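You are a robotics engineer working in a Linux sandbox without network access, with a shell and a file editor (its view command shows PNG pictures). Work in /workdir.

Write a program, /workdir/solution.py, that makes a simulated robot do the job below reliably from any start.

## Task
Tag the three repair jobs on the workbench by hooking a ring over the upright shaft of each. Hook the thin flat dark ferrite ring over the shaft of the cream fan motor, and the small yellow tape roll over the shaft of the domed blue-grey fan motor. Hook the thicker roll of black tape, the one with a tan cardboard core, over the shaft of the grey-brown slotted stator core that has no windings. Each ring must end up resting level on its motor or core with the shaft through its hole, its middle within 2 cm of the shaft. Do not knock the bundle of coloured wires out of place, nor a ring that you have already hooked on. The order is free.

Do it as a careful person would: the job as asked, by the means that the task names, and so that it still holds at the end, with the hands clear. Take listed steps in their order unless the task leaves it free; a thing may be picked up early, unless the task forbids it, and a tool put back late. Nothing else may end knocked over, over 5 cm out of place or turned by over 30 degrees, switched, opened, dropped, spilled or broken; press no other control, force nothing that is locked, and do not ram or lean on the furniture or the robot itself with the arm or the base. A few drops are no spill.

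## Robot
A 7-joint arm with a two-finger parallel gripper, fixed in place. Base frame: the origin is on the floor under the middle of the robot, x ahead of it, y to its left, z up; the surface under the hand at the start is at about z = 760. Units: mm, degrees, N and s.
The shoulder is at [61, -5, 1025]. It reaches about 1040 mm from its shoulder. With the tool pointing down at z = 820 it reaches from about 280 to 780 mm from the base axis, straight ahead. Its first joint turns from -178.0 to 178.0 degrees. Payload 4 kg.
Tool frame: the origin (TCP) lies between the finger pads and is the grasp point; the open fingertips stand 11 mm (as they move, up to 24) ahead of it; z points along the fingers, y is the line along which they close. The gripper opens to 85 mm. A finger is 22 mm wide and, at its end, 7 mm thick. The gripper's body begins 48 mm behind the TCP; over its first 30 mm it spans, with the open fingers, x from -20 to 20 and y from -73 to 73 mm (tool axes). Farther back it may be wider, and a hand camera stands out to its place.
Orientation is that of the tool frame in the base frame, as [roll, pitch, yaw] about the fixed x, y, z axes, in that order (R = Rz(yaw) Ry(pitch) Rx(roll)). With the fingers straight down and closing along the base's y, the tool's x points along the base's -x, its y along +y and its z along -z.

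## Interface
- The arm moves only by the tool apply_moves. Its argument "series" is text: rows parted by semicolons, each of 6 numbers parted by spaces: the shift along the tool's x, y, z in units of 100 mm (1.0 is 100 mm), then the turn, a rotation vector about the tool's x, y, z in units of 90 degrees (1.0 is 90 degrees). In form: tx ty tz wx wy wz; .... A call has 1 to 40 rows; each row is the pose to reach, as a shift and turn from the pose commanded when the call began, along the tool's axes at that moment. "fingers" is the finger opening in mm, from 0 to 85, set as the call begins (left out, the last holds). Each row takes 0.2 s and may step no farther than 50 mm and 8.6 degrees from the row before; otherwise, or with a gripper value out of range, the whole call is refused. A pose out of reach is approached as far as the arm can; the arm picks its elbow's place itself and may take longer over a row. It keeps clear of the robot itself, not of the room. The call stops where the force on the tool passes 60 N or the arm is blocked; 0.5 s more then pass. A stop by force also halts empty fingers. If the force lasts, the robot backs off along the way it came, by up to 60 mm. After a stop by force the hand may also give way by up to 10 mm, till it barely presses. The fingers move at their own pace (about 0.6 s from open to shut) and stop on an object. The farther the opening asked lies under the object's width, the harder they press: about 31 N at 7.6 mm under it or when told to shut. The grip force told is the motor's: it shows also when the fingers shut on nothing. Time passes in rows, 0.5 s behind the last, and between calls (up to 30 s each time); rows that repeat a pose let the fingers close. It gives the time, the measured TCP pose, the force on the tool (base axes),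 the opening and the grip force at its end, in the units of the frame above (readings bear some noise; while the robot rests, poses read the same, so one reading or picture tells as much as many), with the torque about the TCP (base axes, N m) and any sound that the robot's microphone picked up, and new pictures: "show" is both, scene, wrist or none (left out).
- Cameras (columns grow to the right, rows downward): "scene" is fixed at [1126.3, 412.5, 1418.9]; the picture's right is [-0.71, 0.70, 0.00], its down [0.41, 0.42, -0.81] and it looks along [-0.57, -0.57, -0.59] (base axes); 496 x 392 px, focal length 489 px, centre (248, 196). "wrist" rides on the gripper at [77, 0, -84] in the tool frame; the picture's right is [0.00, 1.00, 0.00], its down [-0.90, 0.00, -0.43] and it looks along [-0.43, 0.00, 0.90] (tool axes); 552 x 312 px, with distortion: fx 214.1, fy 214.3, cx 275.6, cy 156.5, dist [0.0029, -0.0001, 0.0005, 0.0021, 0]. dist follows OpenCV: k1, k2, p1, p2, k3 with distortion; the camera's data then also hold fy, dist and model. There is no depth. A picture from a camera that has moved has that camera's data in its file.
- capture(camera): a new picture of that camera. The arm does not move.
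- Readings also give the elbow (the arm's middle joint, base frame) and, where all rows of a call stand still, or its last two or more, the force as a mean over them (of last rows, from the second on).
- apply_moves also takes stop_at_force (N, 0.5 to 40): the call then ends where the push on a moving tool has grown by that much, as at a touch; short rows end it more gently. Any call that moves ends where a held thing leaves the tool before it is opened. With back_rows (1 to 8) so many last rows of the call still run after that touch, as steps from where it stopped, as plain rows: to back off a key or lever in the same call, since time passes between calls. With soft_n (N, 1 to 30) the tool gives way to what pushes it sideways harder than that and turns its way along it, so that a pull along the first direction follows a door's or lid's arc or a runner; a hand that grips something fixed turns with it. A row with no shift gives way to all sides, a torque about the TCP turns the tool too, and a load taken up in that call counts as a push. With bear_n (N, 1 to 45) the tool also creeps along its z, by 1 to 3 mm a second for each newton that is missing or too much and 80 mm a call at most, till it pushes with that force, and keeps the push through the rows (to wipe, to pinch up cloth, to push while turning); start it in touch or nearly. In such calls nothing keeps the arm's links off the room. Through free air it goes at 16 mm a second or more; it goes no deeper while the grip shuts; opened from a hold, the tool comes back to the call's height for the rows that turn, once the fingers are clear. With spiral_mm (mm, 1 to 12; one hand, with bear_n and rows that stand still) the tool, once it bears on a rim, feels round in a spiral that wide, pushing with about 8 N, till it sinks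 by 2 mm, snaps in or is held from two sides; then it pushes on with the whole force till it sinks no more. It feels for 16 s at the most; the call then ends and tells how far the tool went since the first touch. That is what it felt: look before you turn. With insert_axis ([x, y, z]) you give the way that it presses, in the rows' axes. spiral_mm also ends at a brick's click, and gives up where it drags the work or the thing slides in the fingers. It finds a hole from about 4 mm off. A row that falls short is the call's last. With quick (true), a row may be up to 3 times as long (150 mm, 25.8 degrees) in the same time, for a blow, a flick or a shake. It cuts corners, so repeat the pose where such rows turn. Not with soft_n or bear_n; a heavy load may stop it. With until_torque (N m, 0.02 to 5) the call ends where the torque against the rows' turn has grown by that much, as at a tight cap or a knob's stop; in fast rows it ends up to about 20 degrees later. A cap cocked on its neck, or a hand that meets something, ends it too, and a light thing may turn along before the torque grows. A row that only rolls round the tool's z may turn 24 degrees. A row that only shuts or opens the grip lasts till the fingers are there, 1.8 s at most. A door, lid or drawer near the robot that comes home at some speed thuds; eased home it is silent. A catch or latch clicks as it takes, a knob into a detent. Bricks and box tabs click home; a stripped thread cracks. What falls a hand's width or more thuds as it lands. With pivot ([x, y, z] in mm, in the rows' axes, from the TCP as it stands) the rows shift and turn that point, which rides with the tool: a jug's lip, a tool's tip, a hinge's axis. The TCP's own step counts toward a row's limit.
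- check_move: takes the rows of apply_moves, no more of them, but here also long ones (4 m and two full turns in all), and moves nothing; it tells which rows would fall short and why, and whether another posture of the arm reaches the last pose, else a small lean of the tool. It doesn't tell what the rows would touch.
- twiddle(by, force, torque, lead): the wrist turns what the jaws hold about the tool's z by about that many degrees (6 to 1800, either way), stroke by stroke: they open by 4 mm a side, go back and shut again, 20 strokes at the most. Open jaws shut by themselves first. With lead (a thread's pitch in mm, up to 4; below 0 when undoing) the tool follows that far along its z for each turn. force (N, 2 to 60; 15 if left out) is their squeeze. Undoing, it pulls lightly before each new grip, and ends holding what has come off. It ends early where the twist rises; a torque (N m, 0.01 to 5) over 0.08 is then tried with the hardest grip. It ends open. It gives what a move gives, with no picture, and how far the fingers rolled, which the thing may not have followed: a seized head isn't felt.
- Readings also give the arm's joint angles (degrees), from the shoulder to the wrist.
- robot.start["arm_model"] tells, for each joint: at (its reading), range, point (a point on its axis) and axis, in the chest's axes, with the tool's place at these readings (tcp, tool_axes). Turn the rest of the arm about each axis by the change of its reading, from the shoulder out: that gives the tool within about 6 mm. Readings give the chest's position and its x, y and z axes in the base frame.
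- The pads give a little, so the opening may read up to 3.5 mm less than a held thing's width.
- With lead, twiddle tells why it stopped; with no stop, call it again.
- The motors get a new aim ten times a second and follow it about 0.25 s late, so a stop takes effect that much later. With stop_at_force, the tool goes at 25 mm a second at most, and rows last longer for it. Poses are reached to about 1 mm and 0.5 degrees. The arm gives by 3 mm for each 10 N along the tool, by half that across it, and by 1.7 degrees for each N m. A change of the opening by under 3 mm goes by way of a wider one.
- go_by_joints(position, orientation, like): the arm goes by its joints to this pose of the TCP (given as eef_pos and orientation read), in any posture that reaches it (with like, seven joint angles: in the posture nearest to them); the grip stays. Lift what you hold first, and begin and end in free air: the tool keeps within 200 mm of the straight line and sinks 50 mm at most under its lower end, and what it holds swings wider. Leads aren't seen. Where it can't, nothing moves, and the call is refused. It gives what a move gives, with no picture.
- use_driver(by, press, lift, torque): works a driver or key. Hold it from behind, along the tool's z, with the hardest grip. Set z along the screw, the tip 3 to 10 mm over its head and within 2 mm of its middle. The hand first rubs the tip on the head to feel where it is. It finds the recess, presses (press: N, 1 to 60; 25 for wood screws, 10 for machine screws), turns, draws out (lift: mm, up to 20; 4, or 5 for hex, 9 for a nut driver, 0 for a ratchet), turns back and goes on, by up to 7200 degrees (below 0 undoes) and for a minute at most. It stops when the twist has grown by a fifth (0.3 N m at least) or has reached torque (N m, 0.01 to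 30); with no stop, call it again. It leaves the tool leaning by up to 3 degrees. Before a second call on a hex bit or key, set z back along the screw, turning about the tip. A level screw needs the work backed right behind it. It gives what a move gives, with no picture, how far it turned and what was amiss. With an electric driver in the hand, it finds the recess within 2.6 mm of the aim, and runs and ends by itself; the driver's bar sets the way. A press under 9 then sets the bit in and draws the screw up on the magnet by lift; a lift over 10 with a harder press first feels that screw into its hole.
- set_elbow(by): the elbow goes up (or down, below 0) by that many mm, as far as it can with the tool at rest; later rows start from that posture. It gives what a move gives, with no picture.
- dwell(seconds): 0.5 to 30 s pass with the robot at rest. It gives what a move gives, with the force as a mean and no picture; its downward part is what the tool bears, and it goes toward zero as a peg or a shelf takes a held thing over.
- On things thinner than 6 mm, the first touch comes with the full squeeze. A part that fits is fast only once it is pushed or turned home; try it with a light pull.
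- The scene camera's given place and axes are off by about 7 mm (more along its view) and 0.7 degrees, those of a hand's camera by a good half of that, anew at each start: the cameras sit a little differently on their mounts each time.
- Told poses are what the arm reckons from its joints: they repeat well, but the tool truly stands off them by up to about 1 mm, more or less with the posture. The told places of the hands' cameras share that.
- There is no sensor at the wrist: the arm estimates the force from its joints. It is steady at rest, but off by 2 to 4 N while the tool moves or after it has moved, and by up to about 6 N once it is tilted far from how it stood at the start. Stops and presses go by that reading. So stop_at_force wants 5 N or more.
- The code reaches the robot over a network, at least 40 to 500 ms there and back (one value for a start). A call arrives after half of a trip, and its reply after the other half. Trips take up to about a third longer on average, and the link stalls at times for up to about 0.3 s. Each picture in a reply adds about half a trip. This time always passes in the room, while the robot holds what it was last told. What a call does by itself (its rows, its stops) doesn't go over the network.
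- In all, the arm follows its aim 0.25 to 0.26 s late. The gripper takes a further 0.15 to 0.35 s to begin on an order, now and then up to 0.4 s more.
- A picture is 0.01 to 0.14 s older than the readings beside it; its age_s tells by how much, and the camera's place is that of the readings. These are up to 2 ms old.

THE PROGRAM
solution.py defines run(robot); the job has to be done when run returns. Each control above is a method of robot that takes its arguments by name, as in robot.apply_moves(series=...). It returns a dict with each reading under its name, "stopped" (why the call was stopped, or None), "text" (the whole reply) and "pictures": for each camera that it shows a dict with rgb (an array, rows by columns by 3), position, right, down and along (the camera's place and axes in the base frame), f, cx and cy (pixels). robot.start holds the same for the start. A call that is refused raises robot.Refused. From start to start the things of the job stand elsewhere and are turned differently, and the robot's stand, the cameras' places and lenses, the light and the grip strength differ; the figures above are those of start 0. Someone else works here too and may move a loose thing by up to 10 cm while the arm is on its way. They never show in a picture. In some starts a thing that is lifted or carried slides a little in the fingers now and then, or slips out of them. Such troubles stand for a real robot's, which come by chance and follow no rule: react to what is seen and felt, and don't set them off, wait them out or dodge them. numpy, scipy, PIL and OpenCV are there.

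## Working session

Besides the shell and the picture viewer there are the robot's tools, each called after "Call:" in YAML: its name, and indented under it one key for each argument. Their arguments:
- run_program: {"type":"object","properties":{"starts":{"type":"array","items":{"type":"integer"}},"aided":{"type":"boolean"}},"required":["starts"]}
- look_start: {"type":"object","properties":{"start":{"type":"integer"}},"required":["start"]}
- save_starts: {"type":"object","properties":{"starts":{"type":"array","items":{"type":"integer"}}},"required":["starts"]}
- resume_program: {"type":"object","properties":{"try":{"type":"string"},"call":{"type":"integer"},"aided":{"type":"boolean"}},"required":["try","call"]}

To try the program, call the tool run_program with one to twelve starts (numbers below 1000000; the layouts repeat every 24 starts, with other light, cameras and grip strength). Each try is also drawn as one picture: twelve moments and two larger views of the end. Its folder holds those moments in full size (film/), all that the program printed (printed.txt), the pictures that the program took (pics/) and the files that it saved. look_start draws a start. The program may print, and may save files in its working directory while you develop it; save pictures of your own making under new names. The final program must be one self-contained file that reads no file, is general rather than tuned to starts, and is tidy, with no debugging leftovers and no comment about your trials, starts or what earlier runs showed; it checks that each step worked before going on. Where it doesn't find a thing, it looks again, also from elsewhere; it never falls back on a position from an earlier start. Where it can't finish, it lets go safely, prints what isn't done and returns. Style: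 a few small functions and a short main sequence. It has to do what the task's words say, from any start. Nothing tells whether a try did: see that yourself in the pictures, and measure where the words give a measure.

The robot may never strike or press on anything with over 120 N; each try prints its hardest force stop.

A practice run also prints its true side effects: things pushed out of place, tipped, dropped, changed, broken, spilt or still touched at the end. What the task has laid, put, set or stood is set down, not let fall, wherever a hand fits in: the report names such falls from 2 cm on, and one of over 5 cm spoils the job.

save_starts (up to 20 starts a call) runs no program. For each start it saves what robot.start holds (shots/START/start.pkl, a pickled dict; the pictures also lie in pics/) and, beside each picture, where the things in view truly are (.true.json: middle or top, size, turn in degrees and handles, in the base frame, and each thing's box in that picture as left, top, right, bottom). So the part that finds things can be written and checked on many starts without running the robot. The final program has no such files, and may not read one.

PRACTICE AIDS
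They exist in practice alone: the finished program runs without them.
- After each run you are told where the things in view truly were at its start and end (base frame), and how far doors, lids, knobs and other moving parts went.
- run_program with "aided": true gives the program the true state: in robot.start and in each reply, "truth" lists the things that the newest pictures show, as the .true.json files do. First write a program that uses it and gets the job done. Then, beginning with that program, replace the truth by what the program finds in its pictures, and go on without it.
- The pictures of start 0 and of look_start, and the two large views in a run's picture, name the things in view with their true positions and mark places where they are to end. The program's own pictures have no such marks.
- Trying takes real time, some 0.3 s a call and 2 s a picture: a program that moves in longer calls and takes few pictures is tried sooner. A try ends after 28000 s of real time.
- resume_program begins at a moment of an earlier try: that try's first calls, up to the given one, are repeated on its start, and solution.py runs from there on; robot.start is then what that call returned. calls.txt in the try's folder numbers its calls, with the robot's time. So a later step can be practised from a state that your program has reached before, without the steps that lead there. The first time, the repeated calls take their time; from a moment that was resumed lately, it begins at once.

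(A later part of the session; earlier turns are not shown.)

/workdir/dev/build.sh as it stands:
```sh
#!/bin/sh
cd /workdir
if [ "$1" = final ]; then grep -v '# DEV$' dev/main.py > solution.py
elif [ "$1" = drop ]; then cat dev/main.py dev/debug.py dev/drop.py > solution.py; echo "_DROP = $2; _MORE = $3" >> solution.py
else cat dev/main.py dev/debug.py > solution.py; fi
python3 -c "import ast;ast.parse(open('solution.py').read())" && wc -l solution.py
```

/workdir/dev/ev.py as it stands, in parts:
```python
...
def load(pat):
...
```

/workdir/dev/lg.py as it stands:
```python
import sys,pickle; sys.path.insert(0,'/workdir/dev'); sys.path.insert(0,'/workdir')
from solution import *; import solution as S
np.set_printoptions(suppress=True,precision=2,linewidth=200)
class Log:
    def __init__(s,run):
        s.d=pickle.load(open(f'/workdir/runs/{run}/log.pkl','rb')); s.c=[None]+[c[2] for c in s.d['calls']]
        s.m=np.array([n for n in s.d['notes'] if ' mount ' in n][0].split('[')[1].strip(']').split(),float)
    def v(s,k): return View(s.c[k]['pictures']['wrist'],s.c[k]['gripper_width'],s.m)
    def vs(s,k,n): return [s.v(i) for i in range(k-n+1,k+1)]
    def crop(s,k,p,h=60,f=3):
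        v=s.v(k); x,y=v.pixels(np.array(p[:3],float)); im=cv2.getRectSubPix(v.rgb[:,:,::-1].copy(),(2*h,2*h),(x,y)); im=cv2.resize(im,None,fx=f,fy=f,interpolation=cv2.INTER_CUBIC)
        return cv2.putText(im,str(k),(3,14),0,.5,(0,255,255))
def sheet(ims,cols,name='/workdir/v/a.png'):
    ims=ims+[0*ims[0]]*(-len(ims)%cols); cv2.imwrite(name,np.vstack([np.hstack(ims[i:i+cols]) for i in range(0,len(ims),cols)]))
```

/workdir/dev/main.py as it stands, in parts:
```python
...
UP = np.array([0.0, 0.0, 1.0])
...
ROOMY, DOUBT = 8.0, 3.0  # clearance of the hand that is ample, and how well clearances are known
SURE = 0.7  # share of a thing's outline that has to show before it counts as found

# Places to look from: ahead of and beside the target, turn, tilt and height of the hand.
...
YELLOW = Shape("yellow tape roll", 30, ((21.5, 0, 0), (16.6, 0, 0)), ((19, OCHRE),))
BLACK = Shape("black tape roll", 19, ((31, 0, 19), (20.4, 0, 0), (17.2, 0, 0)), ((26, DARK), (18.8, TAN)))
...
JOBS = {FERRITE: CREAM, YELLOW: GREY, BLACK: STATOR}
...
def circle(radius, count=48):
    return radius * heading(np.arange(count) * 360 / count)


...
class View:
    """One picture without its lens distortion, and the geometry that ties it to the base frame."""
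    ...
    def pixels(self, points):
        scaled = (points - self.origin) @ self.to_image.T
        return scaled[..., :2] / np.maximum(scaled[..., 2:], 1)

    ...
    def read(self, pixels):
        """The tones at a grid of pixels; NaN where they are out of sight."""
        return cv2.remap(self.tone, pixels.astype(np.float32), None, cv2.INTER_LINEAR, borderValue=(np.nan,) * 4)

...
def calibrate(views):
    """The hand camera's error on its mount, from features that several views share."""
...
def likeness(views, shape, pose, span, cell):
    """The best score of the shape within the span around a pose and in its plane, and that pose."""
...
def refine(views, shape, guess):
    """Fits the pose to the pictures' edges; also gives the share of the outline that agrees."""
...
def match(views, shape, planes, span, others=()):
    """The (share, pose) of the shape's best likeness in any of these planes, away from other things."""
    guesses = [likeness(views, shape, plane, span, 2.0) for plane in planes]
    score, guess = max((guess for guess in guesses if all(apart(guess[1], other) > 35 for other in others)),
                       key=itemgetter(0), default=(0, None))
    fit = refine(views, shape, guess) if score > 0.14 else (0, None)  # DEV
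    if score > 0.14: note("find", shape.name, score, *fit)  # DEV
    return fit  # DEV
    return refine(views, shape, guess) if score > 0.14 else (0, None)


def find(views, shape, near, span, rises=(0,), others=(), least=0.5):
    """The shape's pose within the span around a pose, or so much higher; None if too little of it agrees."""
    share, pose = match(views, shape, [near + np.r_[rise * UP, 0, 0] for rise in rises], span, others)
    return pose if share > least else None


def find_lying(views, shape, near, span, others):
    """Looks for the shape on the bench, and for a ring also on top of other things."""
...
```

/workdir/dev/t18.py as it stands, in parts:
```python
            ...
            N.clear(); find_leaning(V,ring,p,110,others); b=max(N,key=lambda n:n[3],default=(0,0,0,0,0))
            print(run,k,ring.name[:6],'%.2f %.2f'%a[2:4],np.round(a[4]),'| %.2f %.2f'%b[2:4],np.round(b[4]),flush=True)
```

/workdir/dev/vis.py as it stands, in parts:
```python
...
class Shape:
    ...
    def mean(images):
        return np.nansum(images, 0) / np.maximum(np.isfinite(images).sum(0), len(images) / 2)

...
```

View /workdir/v/a.png

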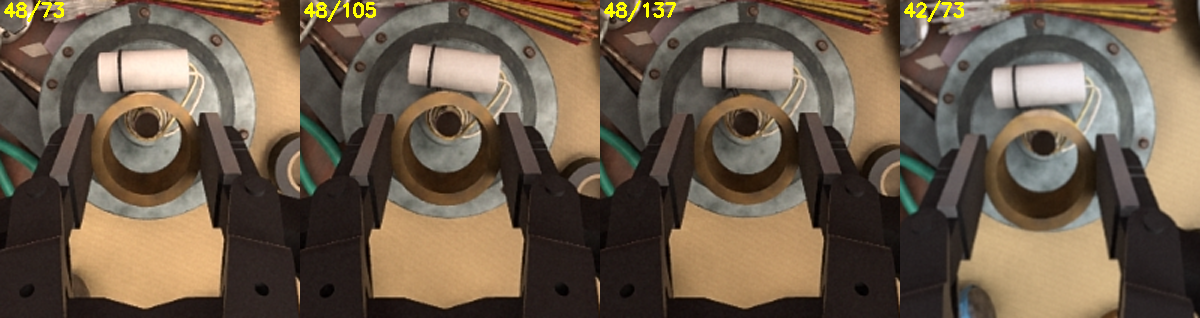

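```bash
cd /workdir; sh dev/build.sh; cd dev; cat > pc.py <<'EOF'
from lg import *
import json,glob
class Pics:
    def __init__(s,run):
        s.dir=f'/workdir/runs/{run}/pics/'; s.ks=[int(f.split('/')[-1][:3]) for f in sorted(glob.glob(s.dir+'*_wrist.png'))][1:]
        s.m=np.zeros(6); s.m=calibrate([s.v(k) for k in s.ks[:7]])
    def p(s,k): return {**json.load(open(s.dir+f'{k:03d}_wrist.json')),'rgb':cv2.imread(s.dir+f'{k:03d}_wrist.png')[:,:,::-1].copy()}
    def v(s,k,w=85): return View(s.p(k),w,s.m)
EOF
cat > t20.py <<'EOF'
from pc import *
S.note=lambda *a,**k:None
def rep(tag,v,guess):
    sc,g=max((likeness([v],YELLOW,guess+np.r_[0,0,r,0,0],16,2.0) for r in (-8,-3,2)),key=itemgetter(0))
    sh,p=refine([v],YELLOW,g)
    t=np.nanmean(v.read(v.pixels(p[:3]+circle(19))[None])[0],0)
    print(tag,'%.2f %.2f'%(sc,sh),g[:3],p,'colour',np.array([t[1],t[0]-t[1],t[1]-t[2]]))
for run,ks,g in (('024_start48',(73,105,137),(800,-77,937)),('024_start42',(73,),(750,-227,937))):
    P=Pics(run)
    for k in ks: rep(f'{run} {k}',P.v(k,41),np.r_[g,0,0.])
import re
for f in sorted(glob.glob('../runs/01[12]*/notes.txt')):
    L=Log(f.split('/')[2])
    for n in L.d['notes']:
        m=re.match(r'#(\d+) find yellow.*? ([\d.]+) ([\d.]+) \[(.*)\]',n)
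        if m and (p:=np.array(m[4].split(),float))[2]>915: rep(f.split('/')[2],L.v(int(m[1])),np.r_[p[:3]+[0,0,3],0,0])
EOF
python3 t20.py
```

```text
806 solution.py
024_start48 73 0.13 0.91 [800. -75. 934.] [801.2  -76.83 938.24  -0.14  -0.1 ] colour [-0.12  0.27  0.36]
024_start48 105 0.13 0.97 [800. -75. 934.] [800.84 -76.68 938.37   0.24  -0.19] colour [-0.11  0.27  0.36]
024_start48 137 0.16 0.90 [798. -75. 929.] [799.62 -75.75 933.27   0.25   0.17] colour [-0.17  0.26  0.35]
024_start42 73 0.21 0.87 [ 750. -227.  934.] [ 750.56 -227.47  937.76   -0.14   -0.34] colour [-0.12  0.19  0.29]
011_start10 0.22 0.85 [ 751.31 -224.72  938.63] [ 751.36 -224.74  938.75    0.09   -0.3 ] colour [-0.14  0.19  0.32]
011_start13 0.24 0.81 [749.63 122.44 934.09] [749.68 122.3  934.78   0.16   0.31] colour [-0.2   0.2   0.31]
011_start14 0.25 0.93 [ 172.95 -751.43  932.95] [ 173.   -751.5   938.08   -0.4    -0.44] colour [-0.19  0.18  0.31]
011_start16 0.22 0.88 [798.82 -78.43 932.06] [798.84 -78.4  936.84  -0.25  -0.27] colour [-0.16  0.19  0.33]
011_start23 0.26 0.88 [750.35 222.24 930.08] [750.37 222.17 935.1    0.12  -0.3 ] colour [-0.17  0.18  0.31]
011_start6 0.27 0.77 [799.58 -76.3  930.5 ] [799.53 -76.37 930.69  -0.77   0.22] colour [-0.18  0.2   0.32]
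011_start7 0.20 0.89 [750.38 171.6  932.32] [750.38 171.55 933.3    2.35   0.12] colour [-0.19  0.24  0.34]
011_start7 0.18 0.85 [749.58 171.87 935.41] [749.58 171.83 935.88   0.32   0.52] colour [-0.19  0.24  0.34]
011_start8 0.28 0.89 [750.51 172.95 927.36] [750.5  172.78 932.8    0.16  -0.  ] colour [-0.18  0.18  0.31]
012_start11 0.21 0.86 [ 750.28 -225.61  938.1 ] [ 750.28 -225.62  938.11   -0.36   -0.65] colour [-0.12  0.14  0.3 ]
012_start12 0.21 0.86 [749.97 171.48 938.91] [749.96 171.5  938.86  -0.32  -0.83] colour [-0.12  0.17  0.3 ]
012_start15 0.22 0.87 [ 752.73 -227.95  938.81] [ 752.74 -227.96  938.8     0.2    -0.88] colour [-0.08  0.15  0.32]
012_start17 0.24 0.89 [ 749.77 -229.29  937.11] [ 749.77 -229.23  937.02    0.07   -0.13] colour [-0.1   0.19  0.33]
012_start18 0.22 0.85 [ 750.64 -229.42  936.66] [ 750.63 -229.43  936.69    0.01   -0.94] colour [-0.09  0.17  0.3 ]
012_start19 0.21 0.89 [751.77 171.65 932.93] [751.78 171.67 937.87   0.01  -0.06] colour [-0.16  0.14  0.31]
012_start20 0.24 0.89 [ 751.99 -229.99  938.93] [ 751.98 -229.98  938.9     1.32    0.22] colour [-0.15  0.18  0.32]
012_start21 0.21 0.91 [ 750.94 -228.07  938.35] [ 750.96 -228.07  938.35    0.07   -0.43] colour [-0.1   0.17  0.3 ]
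012_start22 0.21 0.90 [750.7  172.12 939.18] [750.68 172.11 939.25   0.18  -0.78] colour [-0.15  0.14  0.29]
012_start28 0.22 0.92 [801.42 -79.12 938.41] [801.42 -79.14 938.46  -0.02  -0.36] colour [-0.12  0.19  0.33]
012_start38 0.25 0.89 [ 171.21 -749.98  932.25] [ 171.24 -749.98  937.24   -0.15    0.15] colour [-0.18  0.16  0.31]
012_start9 0.20 0.84 [750.44 172.5  937.42] [750.43 172.52 937.4   -0.35  -0.73] colour [-0.19  0.18  0.32]
```

```bash
cd /workdir/dev; cat > t21.py <<'EOF'
from pc import *
import os,re
rows={}
for d in sorted(glob.glob('../runs/01[1259]_*')+glob.glob('../runs/024_*')):
    fs=sorted(glob.glob(d+'/pics/*_wrist.png'))[1:8]
    ims=np.array([cv2.imread(f)[:,:,::-1] for f in fs],float)
    t=np.log(ims[:,:180]+20).mean((0,1,2)); f=ims[:,290:310,200:350].mean((0,1,2))
    rows[int(d.split('start')[1])]=(t[1],t[0]-t[1],t[1]-t[2],*f)
R=np.array(list(rows.values())); print(len(R)); print(R.mean(0),R.std(0),R.min(0),R.max(0))
for k in sorted(rows,key=lambda k:rows[k][1])[:3]+sorted(rows,key=lambda k:rows[k][1])[-5:]: print(k,np.array(rows[k]))
S_={}
for f in glob.glob('../runs/01[12]*/notes.txt'):
    for n in open(f):
        m=re.match(r'#(\d+) find (.*?) ([\d.]+) ([\d.]+) \[(.*)\]',n)
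        if m and float(m[4])>.55:
            z=float(m[5].split()[2]); S_.setdefault((m[2],'survey' if m[1]=='8' else 'held' if z>900 else 'seat' if z>860 else 'close'),[]).append((float(m[3]),float(m[4])))
for k in sorted(S_): a=np.array(S_[k]); print(k,len(a),'score',a[:,0].min(),np.median(a[:,0]),'share',a[:,1].min(),np.median(a[:,1]))
EOF
python3 t21.py
```

```text
36
[  4.9    0.17   0.19 151.98 119.96 101.68] [ 0.07  0.02  0.02 25.54 19.71 16.59] [ 4.77  0.13  0.16 72.99 59.02 51.09] [  5.03   0.25   0.23 193.17 145.64 121.12]
19 [  4.9    0.13   0.19 151.87 130.36 114.88]
22 [  4.77   0.13   0.17 136.72 117.22 105.99]
11 [  4.92   0.14   0.17 160.78 128.33 107.13]
50 [ 4.91  0.19  0.2  72.99 59.02 51.09]
42 [  4.89   0.19   0.17 163.64 123.07 102.77]
13 [  4.84   0.19   0.19 160.71 127.92 111.52]
7 [  4.79   0.23   0.23 141.26 107.44  91.32]
48 [  4.82   0.25   0.23 118.92  84.82  67.47]
('black tape roll', 'close') 51 score 0.59 0.72 share 0.93 0.98
('black tape roll', 'held') 20 score 0.39 0.46 share 0.91 0.96
('black tape roll', 'seat') 40 score 0.49 0.63 share 0.83 0.94
('black tape roll', 'survey') 20 score 0.55 0.69 share 0.82 0.99
('blue-grey fan motor', 'close') 61 score 0.36 0.49 share 0.71 0.81
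('blue-grey fan motor', 'survey') 20 score 0.39 0.52 share 0.79 0.81
('cream fan motor', 'close') 71 score 0.24 0.3 share 0.6 0.71
('cream fan motor', 'survey') 20 score 0.22 0.295 share 0.65 0.72
('ferrite ring', 'close') 58 score 0.49 0.59 share 0.82 0.94
('ferrite ring', 'held') 19 score 0.38 0.43 share 0.64 0.92
('ferrite ring', 'seat') 40 score 0.49 0.635 share 0.75 0.81
('ferrite ring', 'survey') 20 score 0.49 0.57 share 0.84 0.92
('stator core', 'close') 64 score 0.29 0.36 share 0.82 0.88
('stator core', 'survey') 20 score 0.27 0.32 share 0.71 0.855
('yellow tape roll', 'close') 42 score 0.55 0.64 share 0.77 0.98
('yellow tape roll', 'held') 21 score 0.18 0.22 share 0.78 0.89
('yellow tape roll', 'seat') 40 score 0.46 0.59 share 0.84 0.95
('yellow tape roll', 'survey') 20 score 0.59 0.685 share 0.78 0.99
```

```bash
cd /workdir/dev; cat > t22.py <<'EOF'
from pc import *
import re
S.note=lambda *a,**k:None
# rings on empty seats (false alarms), and posts under stronger colour casts
F={}; T={}
for f in sorted(glob.glob('../runs/01[12]*/notes.txt')):
    L=Log(f.split('/')[2]); notes=L.d['notes']; done=set()
    for n,nx in zip(notes,notes[1:]):
        m=re.match(r'#(\d+) find (.*?) ([\d.]+) ([\d.]+) \[(.*)\]',n)
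        if m and 'beside' in nx and m[2] not in done:
            done.add(m[2]); k=int(m[1]); place=np.array(m[5].split(),float)
            ring,post=[(r,p) for r,p in JOBS.items() if p.name==m[2]][0]
            V=L.vs(k-2,2); seat=place+np.r_[(post.seat+ring.height)*UP,0,0]
            sc,g=max((likeness(V,ring,seat+np.r_[0,0,r,0,0],20,2.0) for r in (-4,4)),key=itemgetter(0))
            F.setdefault(ring.name,[]).append((sc,refine(V,ring,g)[0]))
            for name,d in (('warm',(.08,0,-.05)),('cool',(-.08,0,.05)),('green',(-.03,.04,-.03)),('pink',(.03,-.04,.03))):
                W=L.vs(k-2,2)
                for v in W: v.tone+=np.float32(d)
                T.setdefault((post.name,name),[]).append(likeness(W,post,place,20,2.0)[0])
for k,a in F.items(): a=np.array(a); print('empty seat',k,'max',a.max(0),'median',np.median(a,0))
for k,a in T.items(): print(k,np.round([min(a),np.median(a)],2))
EOF
python3 t22.py
```

```text
empty seat ferrite ring max [0.03 0.45] median [0.02 0.33]
empty seat yellow tape roll max [0.03 0.44] median [0.02 0.37]
empty seat black tape roll max [0.05 0.37] median [0.04 0.32]
('cream fan motor', 'warm') [0.1  0.26]
('cream fan motor', 'cool') [0.17 0.29]
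('cream fan motor', 'green') [0.21 0.29]
('cream fan motor', 'pink') [0.12 0.22]
('blue-grey fan motor', 'warm') [0.12 0.31]
('blue-grey fan motor', 'cool') [0.26 0.4 ]
('blue-grey fan motor', 'green') [0.26 0.35]
('blue-grey fan motor', 'pink') [0.18 0.31]
('stator core', 'warm') [0.08 0.23]
('stator core', 'cool') [0.21 0.32]
('stator core', 'green') [0.16 0.22]
('stator core', 'pink') [0.14 0.29]
```

```bash
cd /workdir; python3 - <<'EOF'
p='dev/main.py'
s=open(p).read()
s=s.replace('score > 0.14','score > FAINT')
a='''SURE = 0.7  # share of a thing's outline that has to show before it counts as found
'''
assert a in s
s=s.replace(a,'''FAINT, SURE = 0.08, 0.7  # likeness that is worth a closer fit, and share of an outline that leaves no doubt
''')
open(p,'w').write(s)
EOF
sh dev/build.sh; cd dev; cat > t23.py <<'EOF'
from pc import *
S.note=lambda *a,**k:None
ims=[]
for run,a,bs,g in (('024_start41',95,(104,106,107),(551,-235)),('024_start44',95,(104,106,107),(599,-174)),('024_start47',112,(121,122,123),(595,205)),('024_start42',95,(107,108,109),(571,-159)),('024_start45',96,(109,110,111),(615,-181))):
    P=Pics(run); g=np.r_[g,781,0,0.]
    print(run,find([P.v(a,72)],BLACK,g,150),find_lying([P.v(b) for b in bs],BLACK,g,200,[]))
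    ims+=[cv2.resize(P.v(k).rgb[:,:,::-1],None,fx=.55,fy=.55) for k in (a,bs[0])]
sheet(ims[:6:2]+ims[1:6:2],3)
EOF
python3 t23.py
```

```text
806 solution.py
024_start41 [ 551.1  -234.77  780.66    0.51   -0.37] [ 611.95 -159.63  780.98    0.16   -0.15]
024_start44 [ 598.91 -173.63  780.83    0.04   -0.19] [ 570.05 -259.6   780.13    0.04   -0.09]
024_start47 [595.48 204.98 782.06   0.13  -0.09] [625.67 260.13 781.36  -0.03  -0.26]
024_start42 [ 570.94 -158.78  782.25    0.04   -0.26] [ 573.11 -158.32  782.72    0.11   -0.23]
024_start45 [ 615.5  -181.45  781.77    0.02    0.24] [ 615.81 -182.28  781.87   -0.06   -0.27]
```

View /workdir/v/a.png

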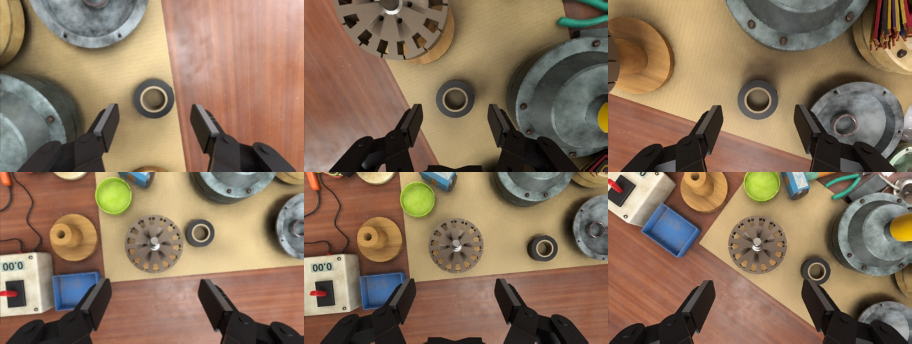

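```bash
cd /workdir; cp dev/main.py dev/main_v16.py; sh dev/build.sh final; cp solution.py dev/final_v16.py; awk 'length>120{print FNR": "length}' solution.py; diff dev/final_v15.py solution.py
```

```text
761 solution.py
21c21
< SURE = 0.7  # share of a thing's outline that has to show before it counts as found
---
> FAINT, SURE = 0.08, 0.7  # likeness that is worth a closer fit, and share of an outline that leaves no doubt
311c311
<     return refine(views, shape, guess) if score > 0.14 else (0, None)
---
>     return refine(views, shape, guess) if score > FAINT else (0, None)
```

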